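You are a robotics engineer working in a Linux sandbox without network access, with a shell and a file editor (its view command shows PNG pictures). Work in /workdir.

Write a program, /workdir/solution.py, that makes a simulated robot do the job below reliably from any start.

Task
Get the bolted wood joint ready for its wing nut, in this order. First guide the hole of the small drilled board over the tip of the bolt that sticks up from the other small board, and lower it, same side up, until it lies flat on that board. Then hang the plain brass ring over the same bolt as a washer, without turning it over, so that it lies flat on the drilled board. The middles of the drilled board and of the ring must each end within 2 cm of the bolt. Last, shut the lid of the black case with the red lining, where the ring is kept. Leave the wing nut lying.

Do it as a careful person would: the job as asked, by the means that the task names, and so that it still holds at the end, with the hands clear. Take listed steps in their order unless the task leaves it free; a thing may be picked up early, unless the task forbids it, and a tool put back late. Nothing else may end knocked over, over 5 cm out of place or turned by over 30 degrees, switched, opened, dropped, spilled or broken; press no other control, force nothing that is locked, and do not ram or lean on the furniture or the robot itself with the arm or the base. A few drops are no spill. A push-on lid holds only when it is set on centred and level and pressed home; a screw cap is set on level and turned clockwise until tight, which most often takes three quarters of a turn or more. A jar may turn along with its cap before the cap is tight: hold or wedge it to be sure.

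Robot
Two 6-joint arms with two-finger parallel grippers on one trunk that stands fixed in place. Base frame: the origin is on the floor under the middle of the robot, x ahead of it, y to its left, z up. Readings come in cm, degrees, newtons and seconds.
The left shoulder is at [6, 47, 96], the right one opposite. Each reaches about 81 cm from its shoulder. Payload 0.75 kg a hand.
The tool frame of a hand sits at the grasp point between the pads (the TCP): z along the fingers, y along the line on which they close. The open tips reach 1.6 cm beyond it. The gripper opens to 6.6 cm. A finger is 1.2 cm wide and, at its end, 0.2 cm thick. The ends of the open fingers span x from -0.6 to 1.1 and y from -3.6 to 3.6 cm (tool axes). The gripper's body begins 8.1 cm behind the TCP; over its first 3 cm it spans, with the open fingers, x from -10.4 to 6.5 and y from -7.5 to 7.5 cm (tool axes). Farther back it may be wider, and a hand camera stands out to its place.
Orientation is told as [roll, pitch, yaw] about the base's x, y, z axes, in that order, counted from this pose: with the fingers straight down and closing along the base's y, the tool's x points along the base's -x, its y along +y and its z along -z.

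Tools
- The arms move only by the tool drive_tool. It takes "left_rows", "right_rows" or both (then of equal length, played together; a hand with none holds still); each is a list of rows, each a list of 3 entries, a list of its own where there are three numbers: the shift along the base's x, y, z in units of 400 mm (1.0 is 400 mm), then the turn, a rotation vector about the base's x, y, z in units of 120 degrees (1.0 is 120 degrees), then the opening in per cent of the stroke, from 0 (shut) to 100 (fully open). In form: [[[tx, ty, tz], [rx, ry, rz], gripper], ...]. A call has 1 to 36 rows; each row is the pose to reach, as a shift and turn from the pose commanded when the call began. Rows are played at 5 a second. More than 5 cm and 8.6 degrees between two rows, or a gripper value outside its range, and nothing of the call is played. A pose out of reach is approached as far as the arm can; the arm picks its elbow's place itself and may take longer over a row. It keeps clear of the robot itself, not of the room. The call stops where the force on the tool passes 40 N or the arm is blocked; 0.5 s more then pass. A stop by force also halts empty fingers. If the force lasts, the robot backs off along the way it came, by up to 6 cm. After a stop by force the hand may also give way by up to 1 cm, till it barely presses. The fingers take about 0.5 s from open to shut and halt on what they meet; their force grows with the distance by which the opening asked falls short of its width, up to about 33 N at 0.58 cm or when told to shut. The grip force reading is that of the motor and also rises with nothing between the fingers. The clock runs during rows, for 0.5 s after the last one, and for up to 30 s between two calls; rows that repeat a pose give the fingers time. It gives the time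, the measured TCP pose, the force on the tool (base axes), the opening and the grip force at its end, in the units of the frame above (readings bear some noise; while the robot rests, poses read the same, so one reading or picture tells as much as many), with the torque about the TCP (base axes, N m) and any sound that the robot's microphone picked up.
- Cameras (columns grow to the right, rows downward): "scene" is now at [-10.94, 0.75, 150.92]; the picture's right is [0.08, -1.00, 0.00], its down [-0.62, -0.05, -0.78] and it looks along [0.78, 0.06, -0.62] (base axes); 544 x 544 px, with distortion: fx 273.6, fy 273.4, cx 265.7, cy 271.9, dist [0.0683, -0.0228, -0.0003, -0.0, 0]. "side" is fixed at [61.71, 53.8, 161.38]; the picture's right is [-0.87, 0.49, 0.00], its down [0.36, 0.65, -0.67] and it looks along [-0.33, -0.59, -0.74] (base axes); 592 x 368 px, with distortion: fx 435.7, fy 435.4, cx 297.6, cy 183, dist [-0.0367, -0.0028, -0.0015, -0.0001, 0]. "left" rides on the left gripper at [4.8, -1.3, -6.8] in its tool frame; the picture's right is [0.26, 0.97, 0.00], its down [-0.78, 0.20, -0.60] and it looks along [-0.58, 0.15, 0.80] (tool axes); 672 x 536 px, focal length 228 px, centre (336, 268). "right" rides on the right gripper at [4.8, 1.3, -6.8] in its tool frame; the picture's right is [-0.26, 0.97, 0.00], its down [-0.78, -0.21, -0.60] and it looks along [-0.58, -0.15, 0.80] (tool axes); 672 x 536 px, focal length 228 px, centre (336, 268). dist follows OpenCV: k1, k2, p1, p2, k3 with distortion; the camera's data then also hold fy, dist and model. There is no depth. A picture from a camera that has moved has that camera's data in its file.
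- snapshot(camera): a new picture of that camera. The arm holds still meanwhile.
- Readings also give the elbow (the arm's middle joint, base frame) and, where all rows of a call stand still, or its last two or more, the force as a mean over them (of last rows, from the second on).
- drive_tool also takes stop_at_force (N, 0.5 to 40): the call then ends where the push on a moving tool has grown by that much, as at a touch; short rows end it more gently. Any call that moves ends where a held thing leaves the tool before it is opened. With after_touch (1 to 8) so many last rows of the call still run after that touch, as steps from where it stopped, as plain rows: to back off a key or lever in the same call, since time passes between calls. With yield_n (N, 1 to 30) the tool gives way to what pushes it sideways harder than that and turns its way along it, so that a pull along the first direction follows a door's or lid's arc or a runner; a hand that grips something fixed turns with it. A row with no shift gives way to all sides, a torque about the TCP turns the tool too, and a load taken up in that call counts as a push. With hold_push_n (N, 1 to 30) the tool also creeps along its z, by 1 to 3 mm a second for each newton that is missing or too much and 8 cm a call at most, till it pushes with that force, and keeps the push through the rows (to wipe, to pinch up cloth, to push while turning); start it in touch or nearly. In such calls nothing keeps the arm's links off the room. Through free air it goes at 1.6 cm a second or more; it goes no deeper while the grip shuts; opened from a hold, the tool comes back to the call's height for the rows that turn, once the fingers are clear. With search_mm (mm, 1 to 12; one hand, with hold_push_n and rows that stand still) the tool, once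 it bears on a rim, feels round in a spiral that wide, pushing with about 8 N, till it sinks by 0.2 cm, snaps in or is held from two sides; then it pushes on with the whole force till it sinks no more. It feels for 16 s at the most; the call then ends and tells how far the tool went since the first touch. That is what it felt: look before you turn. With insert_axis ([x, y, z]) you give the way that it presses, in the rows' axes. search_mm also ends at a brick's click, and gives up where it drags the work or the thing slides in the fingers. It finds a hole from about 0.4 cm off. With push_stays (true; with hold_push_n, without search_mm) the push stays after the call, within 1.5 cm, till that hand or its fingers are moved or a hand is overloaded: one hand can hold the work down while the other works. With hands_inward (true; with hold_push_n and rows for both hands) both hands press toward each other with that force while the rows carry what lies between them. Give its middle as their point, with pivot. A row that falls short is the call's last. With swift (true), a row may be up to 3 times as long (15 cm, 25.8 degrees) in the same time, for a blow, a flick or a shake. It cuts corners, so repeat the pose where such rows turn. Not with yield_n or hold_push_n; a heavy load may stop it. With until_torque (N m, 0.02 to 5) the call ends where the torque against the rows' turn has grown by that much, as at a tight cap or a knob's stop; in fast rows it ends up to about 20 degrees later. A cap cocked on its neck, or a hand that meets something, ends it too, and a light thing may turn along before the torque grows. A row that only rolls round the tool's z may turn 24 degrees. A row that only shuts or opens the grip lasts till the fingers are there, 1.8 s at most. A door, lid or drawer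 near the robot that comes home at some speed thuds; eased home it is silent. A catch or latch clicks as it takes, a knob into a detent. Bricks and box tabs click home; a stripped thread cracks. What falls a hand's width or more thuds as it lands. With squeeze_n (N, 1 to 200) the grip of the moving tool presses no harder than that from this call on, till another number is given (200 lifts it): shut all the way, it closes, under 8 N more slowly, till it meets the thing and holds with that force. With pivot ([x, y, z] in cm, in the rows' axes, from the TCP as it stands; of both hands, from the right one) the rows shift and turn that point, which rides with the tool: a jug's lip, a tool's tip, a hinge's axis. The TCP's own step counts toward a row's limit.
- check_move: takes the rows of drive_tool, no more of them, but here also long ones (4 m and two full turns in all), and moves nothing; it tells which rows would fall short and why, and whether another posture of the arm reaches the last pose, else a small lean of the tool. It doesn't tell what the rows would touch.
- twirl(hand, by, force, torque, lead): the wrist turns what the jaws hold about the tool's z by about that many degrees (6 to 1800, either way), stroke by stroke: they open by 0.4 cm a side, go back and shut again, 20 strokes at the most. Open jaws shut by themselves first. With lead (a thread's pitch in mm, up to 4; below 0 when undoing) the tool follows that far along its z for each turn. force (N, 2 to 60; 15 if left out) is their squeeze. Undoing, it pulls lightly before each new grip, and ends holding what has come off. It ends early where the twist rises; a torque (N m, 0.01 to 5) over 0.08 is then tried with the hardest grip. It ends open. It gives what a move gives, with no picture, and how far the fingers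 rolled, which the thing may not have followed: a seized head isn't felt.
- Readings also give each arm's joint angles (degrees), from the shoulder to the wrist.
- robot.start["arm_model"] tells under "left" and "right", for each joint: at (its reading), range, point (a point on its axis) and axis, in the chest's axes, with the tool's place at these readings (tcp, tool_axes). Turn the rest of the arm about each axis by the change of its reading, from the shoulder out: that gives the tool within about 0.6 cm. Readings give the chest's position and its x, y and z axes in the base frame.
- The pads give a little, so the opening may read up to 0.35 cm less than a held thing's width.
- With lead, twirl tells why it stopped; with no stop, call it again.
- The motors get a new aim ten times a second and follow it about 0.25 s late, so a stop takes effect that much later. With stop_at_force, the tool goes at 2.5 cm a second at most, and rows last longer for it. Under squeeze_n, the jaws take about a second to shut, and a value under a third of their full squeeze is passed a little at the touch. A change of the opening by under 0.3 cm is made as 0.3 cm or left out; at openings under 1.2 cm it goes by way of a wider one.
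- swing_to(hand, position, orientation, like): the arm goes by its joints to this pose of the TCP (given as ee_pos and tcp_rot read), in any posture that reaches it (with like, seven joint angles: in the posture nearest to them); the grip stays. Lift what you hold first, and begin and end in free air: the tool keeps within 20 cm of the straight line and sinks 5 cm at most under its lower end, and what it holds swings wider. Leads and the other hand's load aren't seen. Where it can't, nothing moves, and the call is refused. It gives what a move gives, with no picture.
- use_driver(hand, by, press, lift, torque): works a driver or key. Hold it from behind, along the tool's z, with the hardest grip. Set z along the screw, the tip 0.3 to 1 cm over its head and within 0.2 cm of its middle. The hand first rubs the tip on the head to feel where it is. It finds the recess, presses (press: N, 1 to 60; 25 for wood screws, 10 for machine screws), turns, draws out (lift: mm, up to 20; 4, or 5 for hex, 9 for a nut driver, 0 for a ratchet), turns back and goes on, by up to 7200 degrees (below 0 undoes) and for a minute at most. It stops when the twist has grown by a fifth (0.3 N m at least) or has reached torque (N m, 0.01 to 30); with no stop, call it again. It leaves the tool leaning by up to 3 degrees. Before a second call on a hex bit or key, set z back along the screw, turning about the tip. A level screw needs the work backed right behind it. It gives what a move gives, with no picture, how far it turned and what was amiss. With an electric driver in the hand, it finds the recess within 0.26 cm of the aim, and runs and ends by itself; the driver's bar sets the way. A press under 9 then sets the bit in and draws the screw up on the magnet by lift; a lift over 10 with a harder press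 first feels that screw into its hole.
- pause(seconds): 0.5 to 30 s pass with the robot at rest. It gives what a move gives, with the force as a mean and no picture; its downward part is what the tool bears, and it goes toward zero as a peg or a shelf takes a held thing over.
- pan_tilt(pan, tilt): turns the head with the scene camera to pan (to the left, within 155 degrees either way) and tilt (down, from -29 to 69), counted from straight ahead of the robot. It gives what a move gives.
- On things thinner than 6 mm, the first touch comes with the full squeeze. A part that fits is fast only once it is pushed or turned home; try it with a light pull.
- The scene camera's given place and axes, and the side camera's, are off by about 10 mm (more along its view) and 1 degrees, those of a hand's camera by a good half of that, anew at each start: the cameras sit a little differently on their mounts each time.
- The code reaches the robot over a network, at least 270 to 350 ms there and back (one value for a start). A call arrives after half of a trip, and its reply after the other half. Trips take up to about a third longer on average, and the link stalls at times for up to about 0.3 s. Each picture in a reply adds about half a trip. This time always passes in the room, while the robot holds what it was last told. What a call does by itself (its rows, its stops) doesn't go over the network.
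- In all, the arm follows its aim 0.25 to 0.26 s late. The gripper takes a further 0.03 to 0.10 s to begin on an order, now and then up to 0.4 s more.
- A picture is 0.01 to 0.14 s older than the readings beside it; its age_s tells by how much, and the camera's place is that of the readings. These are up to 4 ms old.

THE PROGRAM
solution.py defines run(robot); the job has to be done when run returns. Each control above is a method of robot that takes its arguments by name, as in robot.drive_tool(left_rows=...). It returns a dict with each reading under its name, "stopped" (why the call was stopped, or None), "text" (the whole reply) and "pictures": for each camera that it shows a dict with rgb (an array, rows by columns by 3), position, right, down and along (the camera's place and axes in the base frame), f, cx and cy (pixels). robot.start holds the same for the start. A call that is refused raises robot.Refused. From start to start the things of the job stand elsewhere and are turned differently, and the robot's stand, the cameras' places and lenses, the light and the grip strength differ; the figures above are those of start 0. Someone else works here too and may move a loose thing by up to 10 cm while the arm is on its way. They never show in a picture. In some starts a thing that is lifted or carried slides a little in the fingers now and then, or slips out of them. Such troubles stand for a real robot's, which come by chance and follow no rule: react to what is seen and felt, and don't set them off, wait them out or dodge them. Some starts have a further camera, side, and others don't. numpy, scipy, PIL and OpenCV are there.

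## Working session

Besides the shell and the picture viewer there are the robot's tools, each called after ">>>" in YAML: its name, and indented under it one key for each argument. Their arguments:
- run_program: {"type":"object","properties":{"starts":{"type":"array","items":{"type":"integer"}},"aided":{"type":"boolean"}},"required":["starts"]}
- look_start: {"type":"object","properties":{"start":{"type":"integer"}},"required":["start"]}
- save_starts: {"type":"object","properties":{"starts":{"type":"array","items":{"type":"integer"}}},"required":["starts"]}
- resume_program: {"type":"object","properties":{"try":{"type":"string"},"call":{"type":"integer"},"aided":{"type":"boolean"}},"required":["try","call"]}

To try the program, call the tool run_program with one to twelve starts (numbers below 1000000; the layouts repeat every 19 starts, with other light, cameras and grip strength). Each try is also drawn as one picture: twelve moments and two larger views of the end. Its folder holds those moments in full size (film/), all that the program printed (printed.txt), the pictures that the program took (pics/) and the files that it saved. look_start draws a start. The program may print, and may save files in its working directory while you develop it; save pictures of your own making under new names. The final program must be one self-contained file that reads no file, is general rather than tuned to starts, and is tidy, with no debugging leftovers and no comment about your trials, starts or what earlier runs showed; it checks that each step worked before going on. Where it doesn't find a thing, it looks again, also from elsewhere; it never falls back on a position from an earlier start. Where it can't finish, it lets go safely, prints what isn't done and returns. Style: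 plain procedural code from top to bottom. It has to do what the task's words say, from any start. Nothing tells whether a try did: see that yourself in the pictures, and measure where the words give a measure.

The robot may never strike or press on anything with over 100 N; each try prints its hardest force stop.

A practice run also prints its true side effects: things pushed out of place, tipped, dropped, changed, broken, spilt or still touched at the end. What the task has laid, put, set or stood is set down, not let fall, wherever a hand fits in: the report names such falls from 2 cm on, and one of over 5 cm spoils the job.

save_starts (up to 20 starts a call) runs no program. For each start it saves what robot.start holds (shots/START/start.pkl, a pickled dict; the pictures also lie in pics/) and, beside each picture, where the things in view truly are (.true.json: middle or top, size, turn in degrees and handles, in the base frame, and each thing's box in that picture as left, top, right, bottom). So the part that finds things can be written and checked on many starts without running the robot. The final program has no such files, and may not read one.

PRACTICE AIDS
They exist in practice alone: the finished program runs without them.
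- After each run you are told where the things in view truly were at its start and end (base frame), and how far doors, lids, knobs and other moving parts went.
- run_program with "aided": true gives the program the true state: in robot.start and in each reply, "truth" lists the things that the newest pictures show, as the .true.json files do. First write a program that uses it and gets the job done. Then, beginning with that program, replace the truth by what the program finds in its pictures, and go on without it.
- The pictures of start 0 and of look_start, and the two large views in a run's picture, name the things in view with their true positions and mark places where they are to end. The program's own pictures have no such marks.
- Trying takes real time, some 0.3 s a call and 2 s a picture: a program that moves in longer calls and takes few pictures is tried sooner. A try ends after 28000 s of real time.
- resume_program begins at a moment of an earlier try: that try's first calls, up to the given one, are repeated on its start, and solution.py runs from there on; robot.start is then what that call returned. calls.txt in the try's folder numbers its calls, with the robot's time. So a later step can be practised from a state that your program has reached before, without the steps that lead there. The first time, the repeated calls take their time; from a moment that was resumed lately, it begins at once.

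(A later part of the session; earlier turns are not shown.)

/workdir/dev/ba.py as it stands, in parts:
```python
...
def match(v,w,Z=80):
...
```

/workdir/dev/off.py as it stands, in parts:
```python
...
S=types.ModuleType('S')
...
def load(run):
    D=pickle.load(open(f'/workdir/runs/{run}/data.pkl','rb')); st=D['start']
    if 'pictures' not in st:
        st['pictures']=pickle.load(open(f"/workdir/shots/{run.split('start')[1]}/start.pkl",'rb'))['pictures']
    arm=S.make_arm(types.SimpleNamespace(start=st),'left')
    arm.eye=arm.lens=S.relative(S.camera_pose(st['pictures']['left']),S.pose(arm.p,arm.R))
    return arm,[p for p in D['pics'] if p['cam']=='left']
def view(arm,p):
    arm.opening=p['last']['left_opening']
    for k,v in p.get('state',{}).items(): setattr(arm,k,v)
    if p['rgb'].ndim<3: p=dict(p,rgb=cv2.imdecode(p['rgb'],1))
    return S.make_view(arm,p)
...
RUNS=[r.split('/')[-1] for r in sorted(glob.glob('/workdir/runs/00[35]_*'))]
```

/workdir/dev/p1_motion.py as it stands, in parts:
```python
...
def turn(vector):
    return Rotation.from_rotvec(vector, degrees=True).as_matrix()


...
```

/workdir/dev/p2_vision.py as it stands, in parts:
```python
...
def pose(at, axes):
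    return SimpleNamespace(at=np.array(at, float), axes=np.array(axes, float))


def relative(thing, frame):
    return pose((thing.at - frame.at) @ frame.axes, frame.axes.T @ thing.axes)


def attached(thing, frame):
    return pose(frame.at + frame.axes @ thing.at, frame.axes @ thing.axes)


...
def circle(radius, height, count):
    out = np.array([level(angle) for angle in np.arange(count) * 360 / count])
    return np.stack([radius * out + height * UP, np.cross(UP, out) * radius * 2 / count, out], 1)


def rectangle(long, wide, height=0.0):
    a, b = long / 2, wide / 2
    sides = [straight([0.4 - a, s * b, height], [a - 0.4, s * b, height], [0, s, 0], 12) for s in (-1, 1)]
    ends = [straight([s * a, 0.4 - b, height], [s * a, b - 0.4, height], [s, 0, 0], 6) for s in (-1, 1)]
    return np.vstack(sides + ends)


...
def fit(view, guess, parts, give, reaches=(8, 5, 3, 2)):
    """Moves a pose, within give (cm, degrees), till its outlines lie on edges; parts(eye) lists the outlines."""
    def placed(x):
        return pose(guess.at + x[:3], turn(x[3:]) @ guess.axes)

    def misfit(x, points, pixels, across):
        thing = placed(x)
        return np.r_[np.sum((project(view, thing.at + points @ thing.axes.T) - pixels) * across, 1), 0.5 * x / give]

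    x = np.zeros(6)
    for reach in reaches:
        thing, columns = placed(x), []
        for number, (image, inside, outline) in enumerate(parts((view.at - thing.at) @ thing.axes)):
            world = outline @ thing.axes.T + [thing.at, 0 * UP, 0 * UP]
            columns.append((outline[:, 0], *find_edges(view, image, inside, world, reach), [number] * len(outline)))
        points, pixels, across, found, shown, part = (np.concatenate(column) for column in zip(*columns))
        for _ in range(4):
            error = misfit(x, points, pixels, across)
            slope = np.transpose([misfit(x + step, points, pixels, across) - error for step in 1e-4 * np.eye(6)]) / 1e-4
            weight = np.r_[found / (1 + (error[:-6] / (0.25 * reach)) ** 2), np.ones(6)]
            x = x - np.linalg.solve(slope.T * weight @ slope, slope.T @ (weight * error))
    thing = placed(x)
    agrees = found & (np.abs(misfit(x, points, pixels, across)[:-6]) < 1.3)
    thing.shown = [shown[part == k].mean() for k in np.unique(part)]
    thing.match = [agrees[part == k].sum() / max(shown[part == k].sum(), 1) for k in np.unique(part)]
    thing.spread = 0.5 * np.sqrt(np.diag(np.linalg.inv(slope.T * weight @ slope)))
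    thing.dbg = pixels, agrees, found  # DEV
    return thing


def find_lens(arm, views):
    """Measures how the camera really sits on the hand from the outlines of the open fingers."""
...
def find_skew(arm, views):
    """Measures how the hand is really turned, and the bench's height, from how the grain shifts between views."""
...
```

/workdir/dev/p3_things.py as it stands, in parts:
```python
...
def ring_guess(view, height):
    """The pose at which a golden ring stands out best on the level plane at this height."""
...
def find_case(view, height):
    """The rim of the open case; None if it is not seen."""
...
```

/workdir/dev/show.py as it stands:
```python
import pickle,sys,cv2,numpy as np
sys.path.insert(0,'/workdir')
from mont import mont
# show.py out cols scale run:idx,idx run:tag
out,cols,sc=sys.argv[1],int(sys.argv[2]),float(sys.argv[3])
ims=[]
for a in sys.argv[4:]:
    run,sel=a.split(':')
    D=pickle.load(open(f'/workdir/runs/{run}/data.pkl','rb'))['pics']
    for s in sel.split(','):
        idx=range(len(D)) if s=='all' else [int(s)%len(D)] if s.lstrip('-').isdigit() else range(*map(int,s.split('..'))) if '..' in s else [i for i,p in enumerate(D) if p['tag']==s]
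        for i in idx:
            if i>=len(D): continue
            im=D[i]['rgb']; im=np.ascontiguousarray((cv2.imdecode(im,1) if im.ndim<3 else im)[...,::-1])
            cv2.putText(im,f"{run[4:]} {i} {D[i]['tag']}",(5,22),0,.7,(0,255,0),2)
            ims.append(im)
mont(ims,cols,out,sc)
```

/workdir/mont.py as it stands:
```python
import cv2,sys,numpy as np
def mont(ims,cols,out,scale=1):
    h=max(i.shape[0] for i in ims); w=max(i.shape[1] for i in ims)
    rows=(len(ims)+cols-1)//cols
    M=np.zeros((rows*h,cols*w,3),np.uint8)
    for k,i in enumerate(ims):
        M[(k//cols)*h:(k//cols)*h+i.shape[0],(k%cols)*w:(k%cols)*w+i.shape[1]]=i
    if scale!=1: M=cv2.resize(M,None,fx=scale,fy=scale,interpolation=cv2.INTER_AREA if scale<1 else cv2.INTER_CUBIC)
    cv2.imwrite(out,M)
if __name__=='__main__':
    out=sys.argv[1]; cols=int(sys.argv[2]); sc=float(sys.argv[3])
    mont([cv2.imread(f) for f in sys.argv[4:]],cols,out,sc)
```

```bash
cd /workdir && grep -v '\[pic' runs/012_start0/log.txt | cut -c1-200
```

```text
skew (685, 885) [ 1.87 -2.51 -2.75] 79.72 [ 3.91 -1.31 -5.38]
    board 16.0 4.3 [44.25  7.47 81.1 ] [0.71 0.5 ] [0.97 1.  ]
    board 16.0 4.3 [58.86 16.45 82.43] [0.7 0. ] [0.83 0.44]
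    board 16.0 4.3 [47.64  9.35 82.81] [0.64 0.17] [1. 1.]
    board 16.0 4.3 [39.98 11.92 82.77] [0.49 0.67] [0.97 1.  ]
    board 16.0 4.3 [35.77 11.95 83.87] [0.5  0.22] [1. 1.]
    board 16.0 4.3 [44.2   7.2  81.16] [0.72 0.33] [1. 1.]
    board 16.0 4.3 [59.28 16.31 82.55] [0.67 0.17] [1. 1.]
    board 16.0 4.3 [48.18  9.31 82.91] [0.58 0.22] [0.92 1.  ]
    board 16.0 4.3 [65.44 16.55 82.95] [0.59 0.  ] [0.81 0.33]
    board 16.0 4.3 [61.12 10.77 82.19] [0.67 0.28] [1. 1.]
    board 16.0 4.3 [59.01 16.78 82.71] [0.58 0.  ] [1. 1.]
    board 16.0 4.3 [44.12  7.38 81.09] [0.92 0.  ] [0.69 0.  ]
    board 16.0 4.3 [60.4  11.55 83.12] [0.75 0.44] [1. 1.]
    board 16.0 4.3 [65.05 17.11 83.21] [0.59 0.  ] [0.81 0.39]
    board 16.0 4.3 [36.52 14.04 84.14] [0.61 0.33] [0.86 1.  ]
    board 14.0 0 [44.43  8.   82.64] [0.85 0.25] [0.94 1.  ]
    board 14.0 0 [45.31 38.75 82.65] [0.42 0.  ] [0.92 1.  ]
    board 14.0 0 [48.82  9.7  82.51] [0.56 0.42] [1. 1.]
    board 14.0 0 [39.67 14.36 82.77] [0.62 0.  ] [0.94 1.  ]
    board 14.0 0 [39.94 19.01 82.67] [0.58 0.  ] [0.92 1.  ]
    board 14.0 0 [43.73  7.44 82.59] [0.82 0.33] [0.94 1.  ]
    board 14.0 0 [44.71  7.88 82.74] [0.82 0.17] [0.92 1.  ]
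    board 14.0 0 [59.85 17.59 81.74] [0.36 0.  ] [1. 1.]
    board 14.0 0 [59.36 15.31 82.41] [0.56 0.08] [1. 1.]
    board 14.0 0 [40.48 14.49 83.08] [0.72 0.  ] [1. 1.]
    board 14.0 0 [38.97 24.93 81.12] [0.94 1.  ] [1. 1.]
    board 14.0 0 [39.03 25.1  81.3 ] [0.97 1.  ] [1. 1.]
  close 11 [39.03 25.1  81.3 ] [-0.25  0.18] [ 0.26  0.09 -0.11]
    board 14.0 0 [38.75 25.28 80.9 ] [0.33 0.25] [1. 1.]
    board 14.0 0 [45.44 22.31 81.68] [0.88 0.5 ] [0.69 1.  ]
  close 5 [45.44 22.31 81.68] [ 0.75 -1.49] [ 6.48 -2.99  0.88]
    board 14.0 0 [45.33 21.84 81.37] [0.92 1.  ] [1. 1.]
  close 11 [45.33 21.84 81.37] [ 0.1  -1.36] [-0.22 -0.41 -0.55]
    board 14.0 0 [45.37 22.06 81.44] [1. 1.] [1. 1.]
  close 5 [45.37 22.06 81.44] [-0.43 -1.08] [0.31 0.12 0.26]
    board 14.0 0 [45.37 22.09 81.48] [1. 1.] [1. 1.]
  close 2.2 [45.37 22.09 81.48] [-0.72 -1.08] [-0.03 -0.1   0.1 ]
    board 14.0 0 [45.4  22.15 81.52] [0.89 1.  ] [0.78 1.  ]
  close 0 [45.4  22.15 81.52] [-0.86 -2.4 ] [ 0.04  0.12 -0.02]
  grip 4.96
    held [0.77 0.05 0.28] [-1.17 -3.55] [0.82 1.  ]
    held [0.76 0.04 0.29] [0.28 1.75] [0.82 0.92]
    board 16.0 4.3 [44.65  7.79 81.74] [1.   0.67] [0.72 1.  ]
bolt [44.65  7.79 81.74] -18.41
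    held [0.74 0.05 0.32] [0.79 1.97] [0.55 1.  ]
    tip [-0.01 -0.01  0.1  -0.54] 162.56 135.86 14.0 224.94
  hover 1.3 [ 0.01 -0.11  1.25] [-0.08 -0.54 -0.  ] ('true', array([-0.1 , -0.5 , -1.25]), 2)
    held [0.74 0.05 0.32] [0.72 2.65] [0.59 1.  ]
    tip [-0.    0.    0.01  0.09] 175.05 158.9 26.21 177.17
  hover 0.6 [0.01 0.06 0.63] [ 0.03  0.05 -0.  ] ('true', array([ 0.  ,  0.  , -0.75]), 3)
    held [0.74 0.06 0.33] [0.65 0.11] [0.59 1.  ]
  sunk 0.7 0.78 ('true', array([0.  , 0.1 , 0.75]), 0)
    held [0.74 0.06 0.33] [ 0.07 -0.02] [0.73 1.  ]
  sunk 1.5 1.46 ('true', array([0.  , 0.  , 1.45]), 1)
  lower -0.03 ('true', array([0.  , 0.  , 1.45]), 1)
    case [ 42.09 -13.96  84.37] [1.] [0.86]
    ring [(array([37.96, -9.42, 86.01]), 0.83, 1.0), (array([38.04, -9.5 , 84.33]), 0.98, 1.0)]
    ring [(array([38.23, -9.59, 85.66]), 0.76, 1.0), (array([38.13, -9.56, 84.93]), 0.81, 1.0), (array([38.23, -9.59, 85.66]), 0.76, 1.0), (array([38.13, -9.56, 84.93]), 0.81, 1.0)]
  close 4.5 [38.13 -9.56 84.93] [0.02 0.33] [ 0.22 -0.22  0.78]
    ring [(array([38.28, -9.54, 85.66]), 0.9, 1.0), (array([38.14, -9.55, 84.99]), 0.74, 1.0), (array([38.28, -9.54, 85.66]), 0.9, 1.0), (array([38.14, -9.55, 85.  ]), 0.74, 1.0)]
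  close 1.8 [38.28 -9.54 85.66] [-0.16  0.22] [0.17 0.02 0.69]
    ring [(array([38.29, -9.56, 85.59]), 0.88, 1.0), (array([38.19, -9.59, 85.06]), 0.74, 1.0), (array([38.29, -9.57, 85.59]), 0.88, 1.0), (array([38.19, -9.59, 85.06]), 0.74, 1.0)]
  close 0 [38.29 -9.56 85.59] [-0.13  0.13] [ 0.01 -0.26  0.16]
    ring [(array([38.31, -9.57, 85.61]), 0.95, 1.0), (array([38.21, -9.57, 85.1 ]), 0.83, 1.0), (array([38.31, -9.57, 85.61]), 0.95, 1.0), (array([38.21, -9.58, 85.1 ]), 0.83, 1.0)]
  close 0 [38.31 -9.57 85.61] [-0.17  0.09] [-0.14  0.21 -0.27]
    ring [(array([38.28, -9.59, 85.62]), 0.88, 1.0), (array([38.17, -9.59, 85.07]), 0.76, 1.0), (array([38.29, -9.59, 85.62]), 0.88, 1.0), (array([38.17, -9.59, 85.06]), 0.76, 1.0)]
  close 0 [38.28 -9.59 85.62] [-0.39 -0.04] [0.09 0.14 0.06]
  ring in case [4.17 4.07 1.1 ]
  grip 5.05
    board 14.0 2.4 [44.64  7.21 83.3 ] [0.89 0.26] [1. 1.]
  joint [ 0.04  0.04 -0.12]
    board 14.0 2.4 [44.53  7.2  83.4 ] [0.81 0.22] [1. 1.]
    board 14.0 2.4 [44.53  7.2  83.4 ] [0.81 0.33] [1. 1.]
  joint [-0.07  0.03 -0.02]
  lower 0.51 ('true', array([-0.1 ,  0.1 ,  4.35]), 0)
  lower 0.46 ('true', array([-0.1 ,  0.1 ,  4.35]), 0)
  lower 0.44 ('true', array([-0.1 ,  0.1 ,  4.35]), 0)
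TROUBLE the thing did not go down
    case [ 42.   -14.02  84.4 ] [1.] [0.86]
    ring [(array([37.68, -9.56, 86.05]), 0.93, 1.0), (array([37.73, -9.74, 84.34]), 0.98, 1.0)]
    ring [(array([38.04, -9.74, 85.57]), 0.86, 1.0), (array([37.92, -9.68, 84.9 ]), 0.86, 1.0), (array([38.04, -9.74, 85.57]), 0.86, 1.0), (array([37.92, -9.69, 84.9 ]), 0.86, 1.0)]
  close 4.5 [38.04 -9.74 85.57] [-0.07  0.03] [ 0.45 -0.42  1.32]
    ring [(array([38.08, -9.73, 85.55]), 0.74, 1.0), (array([37.96, -9.67, 85.02]), 0.79, 1.0), (array([38.08, -9.73, 85.55]), 0.74, 1.0), (array([37.96, -9.67, 85.02]), 0.79, 1.0)]
  close 1.8 [37.96 -9.67 85.02] [-0.25  0.24] [-0.08  0.07 -0.55]
    ring [(array([38.11, -9.72, 85.51]), 0.74, 1.0), (array([38.02, -9.72, 85.05]), 0.67, 1.0), (array([38.12, -9.72, 85.52]), 0.71, 1.0), (array([38.02, -9.72, 85.05]), 0.64, 1.0)]
  close 0 [38.11 -9.72 85.51] [-0.86  0.19] [ 0.09 -0.13  0.41]
    ring [(array([38.07, -9.72, 85.54]), 0.79, 1.0), (array([37.98, -9.68, 85.06]), 0.76, 1.0), (array([38.09, -9.73, 85.51]), 0.76, 1.0), (array([37.99, -9.69, 85.06]), 0.79, 1.0)]
  close 0 [38.07 -9.72 85.54] [-1.27 -0.05] [0.07 0.   0.1 ]
  ring in case [-4.08 -4.19  1.  ]
  grip 5.05
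    board 14.0 2.4 [44.67  7.2  83.29] [0.94 0.26] [1. 1.]
  joint [ 0.08  0.03 -0.13]
    board 14.0 2.4 [44.7   7.13 83.36] [0.83 0.3 ] [1. 1.]
  joint [ 0.11 -0.04 -0.06]
  lower 0.55 ('true', array([-0.1 ,  0.1 ,  4.35]), 0)
  lower 0.49 ('true', array([-0.1 ,  0.1 ,  4.35]), 0)
  lower 0.47 ('true', array([-0.1 ,  0.1 ,  4.35]), 0)
TROUBLE the thing did not go down
    case [ 42.   -14.02  84.42] [1.] [0.86]
    ring [(array([37.58, -9.57, 86.09]), 0.95, 1.0), (array([37.61, -9.76, 84.45]), 0.98, 1.0)]
    ring [(array([37.86, -9.75, 85.6 ]), 0.74, 1.0), (array([37.75, -9.7 , 84.93]), 0.74, 1.0), (array([37.86, -9.75, 85.6 ]), 0.74, 1.0), (array([37.76, -9.7 , 84.93]), 0.74, 1.0)]
  close 4.5 [37.86 -9.75 85.6 ] [-0.11  0.33] [ 0.33 -0.24  1.23]
    ring [(array([37.91, -9.75, 85.54]), 0.67, 1.0), (array([37.79, -9.68, 85.02]), 0.69, 1.0), (array([37.91, -9.76, 85.54]), 0.69, 1.0), (array([37.79, -9.69, 85.03]), 0.69, 1.0)]
  close 1.8 [37.79 -9.68 85.02] [-0.23  0.51] [-0.1   0.14 -0.84]
    ring [(array([38.01, -9.75, 85.58]), 0.76, 1.0), (array([37.9 , -9.78, 85.06]), 0.71, 1.0), (array([38.01, -9.75, 85.58]), 0.76, 1.0), (array([37.9 , -9.79, 85.07]), 0.71, 1.0)]
  close 0 [38.01 -9.75 85.58] [-0.14  0.77] [ 0.31 -0.12  0.4 ]
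    ring [(array([38.03, -9.83, 85.54]), 0.74, 1.0), (array([37.92, -9.84, 85.05]), 0.79, 1.0), (array([38.03, -9.83, 85.55]), 0.76, 1.0), (array([37.92, -9.85, 85.06]), 0.76, 1.0)]
  close 0 [37.92 -9.84 85.05] [-0.58  1.05] [ 0.07 -0.15 -0.16]
  ring in case [-3.94 -4.33  0.5 ]
  grip 5.04
    board 14.0 2.4 [44.66  7.17 83.29] [0.92 0.37] [1. 1.]
  joint [ 0.07  0.   -0.13]
    board 14.0 2.4 [44.62  7.15 83.37] [0.83 0.45] [1. 1.]
  joint [ 0.03 -0.01 -0.05]
  lower 0.03 ('true', array([-0.1 ,  0.1 ,  4.35]), 0)
    ring [(array([44.49,  7.32, 81.32]), 0.14, 1.0), (array([44.42,  7.04, 84.02]), 1.0, 1.0)]
    board 14.0 2.4 [44.54  7.08 83.31] [0.89 0.82] [1. 1.]
  ring laid [-0.17 -0.13  0.6 ] True
  press 1.5 [ 36.12 -12.6   89.29] [1.8, 2.8, 5.9] 
  press 2.1 [ 36.11 -12.64  88.79] [1.2, 3.2, 7.3] 
  press 2.7 [ 36.13 -12.59  88.43] [0.8, 3.4, 9.9] 
  press 3.3 [ 36.19 -12.5   88.22] [0.9, 1.2, 15.5] click
```

```bash
cd /workdir && grep -v '    board\|    held\|    tip' runs/012_start3/log.txt | cut -c1-220 | tail -32; grep 'hover\|sunk\|lower\|TROUB' runs/012_start1/log.txt; python3 dev/show.py v/a.png 4 0.6 012_start3:-8,-7,-6,-5,-4,-3,-2,-1
```

```text
  lower -0.04 ('true', array([-0.1 , -0.1 ,  1.25]), 1)
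  [pic 17 search] t=65.5
  [pic 18 sight_case] t=70.2
    case [ 55.76 -23.13  84.6 ] [0.14] [0.81]
    case [ 57.64 -25.42  86.22] [0.29] [0.58]
    case [ 53.28 -28.66  85.58] [0.41] [0.75]
    case [ 55.12 -29.13  85.28] [0.3] [0.64]
    case [ 53.41 -26.18  83.29] [0.31] [1.]
    case [ 52.75 -25.86  84.38] [0.39] [1.]
    case [ 60.37 -28.41  84.56] [0.5] [0.56]
    case [ 58.08 -27.46  85.87] [0.45] [0.56]
    case [ 57.8  -29.96  85.39] [0.65] [0.56]
    case [ 57.46 -29.77  86.15] [0.44] [0.5]
    case [ 59.02 -26.26  84.93] [0.43] [0.58]
    case [ 57.54 -28.23  86.25] [0.42] [0.53]
    case [ 58.7  -27.38  83.74] [0.44] [0.69]
    case [ 57.23 -25.83  84.06] [0.33] [0.75]
    case [ 42.26 -19.69  85.07] [1.] [0.89]
    ring [(array([ 38.15, -15.08,  86.62]), 0.71, 1.0), (array([ 38.38, -15.38,  84.66]), 0.93, 1.0)]
  [pic 19 close_in] t=72.8
    ring [(array([ 37.98, -15.17,  85.94]), 0.79, 1.0), (array([ 37.86, -15.16,  85.07]), 0.86, 1.0), (array([ 37.97, -15.16,  85.94]), 0.79, 1.0), (array([ 37.86, -15.16,  85.08]), 0.86, 1.0)]
  close 4.5 [ 37.86 -15.16  85.07] [0.13 0.21] [-0.4  -0.14  0.68]
  [pic 20 close_in] t=74.9
    ring [(array([ 37.95, -15.18,  85.86]), 0.79, 1.0), (array([ 37.86, -15.17,  85.2 ]), 0.79, 1.0), (array([ 37.94, -15.18,  85.87]), 0.79, 1.0), (array([ 37.86, -15.17,  85.2 ]), 0.79, 1.0)]
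  close 1.8 [ 37.95 -15.18  85.86] [ 0.16 -0.08] [ 0.09 -0.16  0.62]
  [pic 21 close_in] t=76.8
    ring [(array([ 37.95, -15.18,  85.82]), 0.83, 1.0), (array([ 37.83, -15.16,  85.23]), 0.76, 1.0), (array([ 37.94, -15.17,  85.82]), 0.83, 1.0), (array([ 37.83, -15.16,  85.23]), 0.76, 1.0)]
  close 0 [ 37.95 -15.18  85.82] [ 0.43 -0.5 ] [ 0.05 -0.08 -0.1 ]
  ring in case [4.24 4.57 0.81]
  grip 0.0
TROUBLE the grasp missed
TROUBLE the left arm does not reach [37.4, -14.9, 98.3]
TROUBLE the left hand was stopped: stopped in row 5 (left hand): the held thing left the tool; the commanded pose is now the measured one
  hover 1.3 [ 0.09 -0.08  0.73] [ 0.21 -0.03 -0.  ] ('true', array([ 0.2 ,  0.  , -0.45]), 3)
  hover 0.6 [-0.    0.1   0.31] [-0.04 -0.06 -0.  ] ('true', array([ 0.  , -0.1 , -0.35]), 3)
  sunk 0.7 0.68 ('true', array([ 0.  , -0.1 ,  0.65]), 1)
  sunk 1.5 1.68 ('true', array([ 0.1 , -0.1 ,  1.65]), 0)
  lower 0.02 ('true', array([ 0.1 , -0.1 ,  1.65]), 0)
  lower -0.0 ('true', array([0.1 , 0.  , 4.35]), 0)
```

View /workdir/v/a.png

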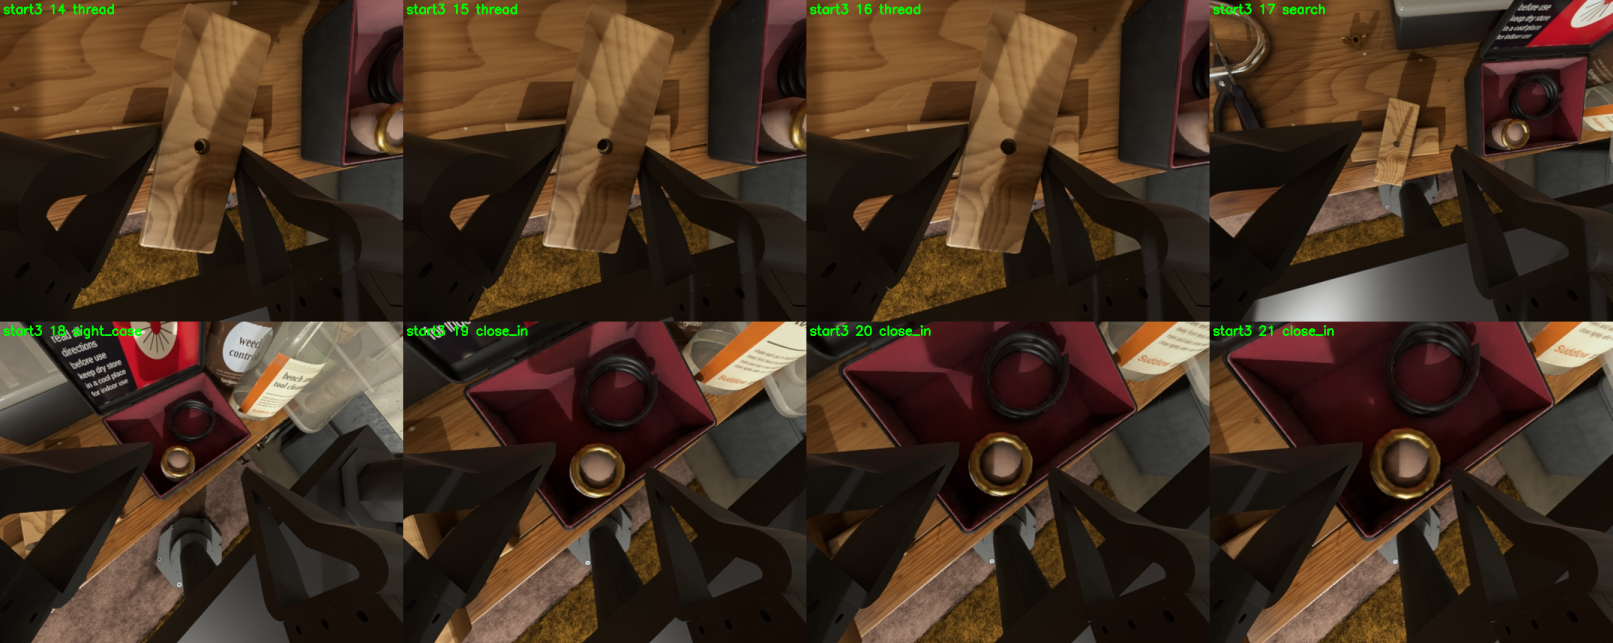

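```bash
cd /workdir/dev && python3 - <<'E'
s=open('p2_vision.py').read()
s=s.replace("return pose(guess.at + x[:3], turn(x[3:]) @ guess.axes)","return attached(pose(x[:3], turn(x[3:])), guess)")
s=s.replace("within give (cm, degrees)","within give (cm and degrees, in its own axes)")
open('p2_vision.py','w').write(s)
E
cat > t14.py <<'E'
from off import *
rows=[]
def maps(v):
    r,g,b=np.moveaxis(cv2.GaussianBlur(v.rgb,(0,0),.6),-1,0)
    return [np.clip(v.gold,-.03,.15)+.2, np.clip(g-.42*r-.45*b,0,12)+6, np.clip(g-.42*r-.45*b,-5,20)+12]
for run in RUNS[4:]+['009_start0','009_start1','012_start0','012_start1','012_start3']:
    arm,P=load(run)
    if run<'009':
        S.find_lens(arm,[view(arm,p) for p in P[:3]])
        for k in range(2): S.find_skew(arm,[view(arm,p) for p in P[:3]])
    C=None; out=''
    for i,p in enumerate(P):
        if p['tag'] not in ('ring','case','down','sight_case','close_in'): continue
        v=view(arm,p); 
        if v.at[1]>3: continue
        cr=v.crimson*v.open
        C=S.find_case(v,arm.bench+5) or C and S.fit(v,C,lambda e:[(cr,cr>25,S.rectangle(19.8,14.8))],[1,1,1,2,2,2])
        if C is None: continue
        g=S.ring_guess(v,C.at[2]+.45); o=[]
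        for m in maps(v):
            m=m*v.open; r=S.fit(v,g,lambda e:[(m,v.yellow>.3,S.circle(S.RING_RADIUS,0,42))],[1.5,1.5,1,.7,.7,.01]); o+=[S.relative(r,C).at[2],r.match[0]]
        rows.append([v.at[2]-C.at[2]]+o)
        if len(out)<150: out+=f' |{v.at[2]-C.at[2]:.0f} '+' '.join(f'{a:.2f}' for a in o[::2])
    print(run,out)
R=np.array(rows)
for lo,hi in ((0,10),(10,13),(13,17),(17,30)):
    m=(R[:,0]>lo)&(R[:,0]<=hi); print(lo,hi,m.sum(),R[m,1:].mean(0),R[m,1:].std(0),R[m,2::2].min(0))
E
python3 t14.py
```

```text
005_start1  |20 -0.32 -0.10 -0.27 |15 0.12 0.10 -0.14 |12 0.23 0.20 0.02
005_start15  |20 -0.08 0.26 -0.05 |15 0.20 0.39 -0.07 |12 0.34 0.50 0.50
005_start17  |22 -0.68 0.13 -0.35 |16 -0.27 0.47 0.45 |13 0.11 0.28 -0.04
005_start2  |20 -0.32 -0.17 -0.28 |15 0.04 0.32 0.37 |13 0.22 -0.02 0.47
005_start4  |19 -0.39 -0.17 -0.21 |15 0.09 0.18 -0.12 |12 0.26 0.02 0.42
005_start6  |22 -0.30 0.45 0.33 |17 -0.06 0.34 0.05 |14 0.13 0.22 -0.02
005_start7  |21 -0.17 0.22 -0.13 |16 -0.01 0.33 0.28 |13 0.27 0.51 0.56
005_start8  |21 -0.36 0.59 -0.19 |16 -0.09 0.26 0.21 |13 0.15 0.44 0.52
009_start0 
009_start1  |12 0.28 0.38 0.40 |10 0.35 0.37 0.42 |10 0.33 0.30 0.43 |9 0.37 0.34 0.44 |9 0.35 0.38 0.43
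012_start0  |20 -0.19 0.84 0.81 |12 0.25 0.43 0.65 |10 0.32 0.49 0.55 |9 0.33 0.47 0.53 |9 0.34 0.36 0.49 |9 0.28 0.35 0.46 |20 -0.20 0.10 -0.26 |12 0.23 0.12 0.80
012_start1  |20 -0.16 0.18 -0.02 |13 0.20 0.14 -0.07 |11 0.31 0.23 0.16 |9 0.37 0.40 0.14 |9 0.36 0.35 0.40
012_start3  |21 -0.35 0.23 -0.09 |13 0.18 0.81 0.55 |12 0.30 0.31 0.81 |10 0.33 0.35 0.47
0 10 12 [0.34 0.77 0.4  0.64 0.46 0.74] [0.02 0.05 0.06 0.08 0.1  0.07] [0.64 0.48 0.6 ]
10 13 18 [0.27 0.82 0.35 0.71 0.48 0.77] [0.05 0.05 0.22 0.08 0.25 0.07] [0.69 0.52 0.62]
13 17 10 [0.05 0.92 0.34 0.74 0.15 0.72] [0.13 0.06 0.19 0.09 0.24 0.1 ] [0.83 0.64 0.5 ]
17 30 14 [-0.26  0.97  0.19  0.82 -0.08  0.87] [0.16 0.03 0.3  0.08 0.31 0.04] [0.9  0.6  0.81]
```

```bash
cd /workdir && ls && cat build.sh && wc -l dev/p*.py dev/dbg.py && cat dev/p1_motion.py
```

```text
build.sh
dev
mont.py
pics
runs
shots
solution.py
start0
summ.py
v
zoom.py
#!/bin/bash
# development build
cd /workdir; cat dev/p[0-9]_*.py dev/dbg.py ${1:+dev/$1.py} > solution.py; python3 -m pyflakes solution.py 2>/dev/null | head; python3 -c "import ast;ast.parse(open('/workdir/solution.py').read())"
  164 dev/p1_motion.py
  221 dev/p2_vision.py
  159 dev/p3_things.py
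  354 dev/p4_task.py
   35 dev/dbg.py
  933 total
from types import SimpleNamespace

import cv2
import numpy as np
from scipy.ndimage import gaussian_filter1d
from scipy.optimize import least_squares
from scipy.spatial.transform import Rotation
from scipy.special import expit

UP = np.array([0.0, 0.0, 1.0])
FINGERS_DOWN = np.diag([-1.0, 1.0, -1.0])
JOINTS = [0, 1, 3, 4, 5, 6]
PLAY = np.array([0.14, 1.22, 0.44, 0.1, 0.16, 0.12])   # degrees by which friction holds each joint back


class Trouble(Exception):
    """A step cannot be finished."""


# ---------------------------------------------------------------- geometry

def turn(vector):
    return Rotation.from_rotvec(vector, degrees=True).as_matrix()


def turn_between(start, end):
    return Rotation.from_matrix(end @ start.T).as_rotvec(degrees=True)


def level(heading):
    return np.array([np.cos(np.radians(heading)), np.sin(np.radians(heading)), 0.0])


def bearing(vector):
    return np.degrees(np.arctan2(vector[1], vector[0]))


def length(vector):
    return np.linalg.norm(vector, axis=-1)


def attitude(heading, lean, spin=0.0):
    """Tool axes with the fingers leaning toward heading; a spin of 180 puts the camera on top."""
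    return turn(UP * heading) @ turn([0, -lean, 0]) @ FINGERS_DOWN @ turn(UP * spin)


# ---------------------------------------------------------------- arms

def make_arm(robot, name):
    model = robot.start["arm_model"][name]
    chest, axes = np.array(robot.start["chest position"]), np.array(robot.start["chest axes"])
    arm = SimpleNamespace(
        robot=robot, name=name, grip=100, slack=np.zeros(6), skew=np.eye(3), bench=80.0, held=None, heard="",
        zero=np.array(model["at"])[JOINTS], limits=np.array(model["range"])[JOINTS],
        points=np.array(model["point"])[JOINTS] @ axes + chest, axes=np.array(model["axis"])[JOINTS] @ axes,
        tcp=np.array(model["tcp"]) @ axes + chest,
        tool=Rotation.from_matrix((np.array(model["tool_axes"]) @ axes).T).as_matrix())
    arm.shoulder = arm.points[1]
    take_readings(arm, robot.start)
    return arm


def forward(arm, q):
    """Tool position, tool axes and Jacobian at the joint angles q."""
    R, shift, axes, points = np.eye(3), np.zeros(3), [], []
    for axis, point, step in zip(arm.axes, arm.points, turn(arm.axes * (q - arm.zero)[:, None])):
        axes.append(R @ axis)
        points.append(R @ point + shift)
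        shift = shift + R @ (point - step @ point)
        R = R @ step
    p = R @ arm.tcp + shift
    return p, R @ arm.tool, np.vstack([np.radians(np.cross(axes, p - np.array(points))).T, np.transpose(axes)])


def inverse(arm, p, R, q):
    """Joint angles near q for a tool pose, or None where it is out of reach."""
    for _ in range(40):
        at, axes, jacobian = forward(arm, q)
        error = np.r_[p - at, turn_between(axes, R)]
        if length(error) < 0.002:
            return q if np.all((q > arm.limits[:, 0]) & (q < arm.limits[:, 1])) else None
        step = np.linalg.solve(jacobian.T @ jacobian + 1e-5 * np.eye(6), jacobian.T @ error)
        q = q + step * min(1.0, 15 / np.abs(step).max())
    return None


def take_readings(arm, reply):
    arm.reply = reply
    arm.p = np.array(reply[arm.name + "_ee_pos"], float)
    read = Rotation.from_euler("xyz", reply[arm.name + "_tcp_rot"], degrees=True).as_matrix() @ FINGERS_DOWN
    q = np.array(reply[arm.name + "_joint angles"], float)[JOINTS]
    finer = inverse(arm, arm.p, read, q)
    arm.q = q if finer is None or np.abs(finer - q).max() > 1 else finer
    arm.R = arm.skew @ read
    arm.opening = reply[arm.name + "_opening"]
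    arm.heard += str(reply.get("heard") or "")


def play(arm, commands, **options):
    """Drives through a list of joint commands; tells whether all of them were played."""
    here = arm.q + arm.slack
    for first in range(0, len(commands), 36):
        p0, R0, _ = forward(arm, here)
        rows = []
        for here in commands[first:first + 36]:
            p, R, _ = forward(arm, here)
            rows.append([((p - p0) / 40).tolist(), (turn_between(R0, R) / 120).tolist(), float(arm.grip)])
        take_readings(arm, arm.robot.drive_tool(**{arm.name + "_rows": rows}, **options))
        if arm.reply["stopped"]:
            arm.slack = np.zeros(6)
            return False
    return True


def line(arm, p, R, step):
    """Joint angles along the straight way to a pose."""
    p0, R0, _ = forward(arm, arm.q)
    swing = turn_between(R0, arm.skew.T @ R)
    count = int(np.ceil(max(length(p - p0) / step, length(swing) / (2.2 * step), 1)))
    path = [arm.q]
    for share in np.arange(1, count + 1) / count:
        path.append(inverse(arm, p0 + share * (p - p0), turn(share * swing) @ R0, path[-1]))
        if path[-1] is None:
            raise Trouble(f"the {arm.name} arm does not reach {np.round(p, 1).tolist()}")
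    return path


def go(arm, p=None, R=None, step=2.0, rest=0, **options):
    """Moves straight to a pose, leading each joint by its play; tells whether it went unhindered."""
    path = line(arm, arm.p if p is None else np.array(p, float), arm.R if R is None else R, step)
    slack, commands = arm.slack, []
    for before, q in zip(path, path[1:]):
        slack = np.clip(slack + 12 * (q - before), -PLAY, PLAY)
        commands.append(q + slack)
    done = play(arm, commands + commands[-1:] * rest, **options)
    if done:
        arm.slack = slack
    return done


def grip(arm, opening, **options):
    arm.grip = opening
    play(arm, [arm.q + arm.slack] * 4, **options)


def travel(arm, p, R=None, step=2.0):
    """Moves through free air, and once more where the first move ends far off."""
    for _ in range(2):
        if not go(arm, p, R, step, rest=1):
            raise Trouble(f"the {arm.name} hand was stopped: {arm.reply['stopped']}")
        if length(arm.p - p) < 0.6:
            return


def rise(arm, height):
    if arm.p[2] < height - 0.5:
        travel(arm, np.r_[arm.p[:2], height], step=1.5)


def push(arm, shift, rows=4):
    """Shifts the commanded pose, however far the tool lags behind it; tells whether it went unhindered."""
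    steps = [[(shift * k / rows / 40).tolist(), [0, 0, 0], float(arm.grip)] for k in range(1, rows + 1)]
    take_readings(arm, arm.robot.drive_tool(**{arm.name + "_rows": steps}))
    return not arm.reply["stopped"]
```

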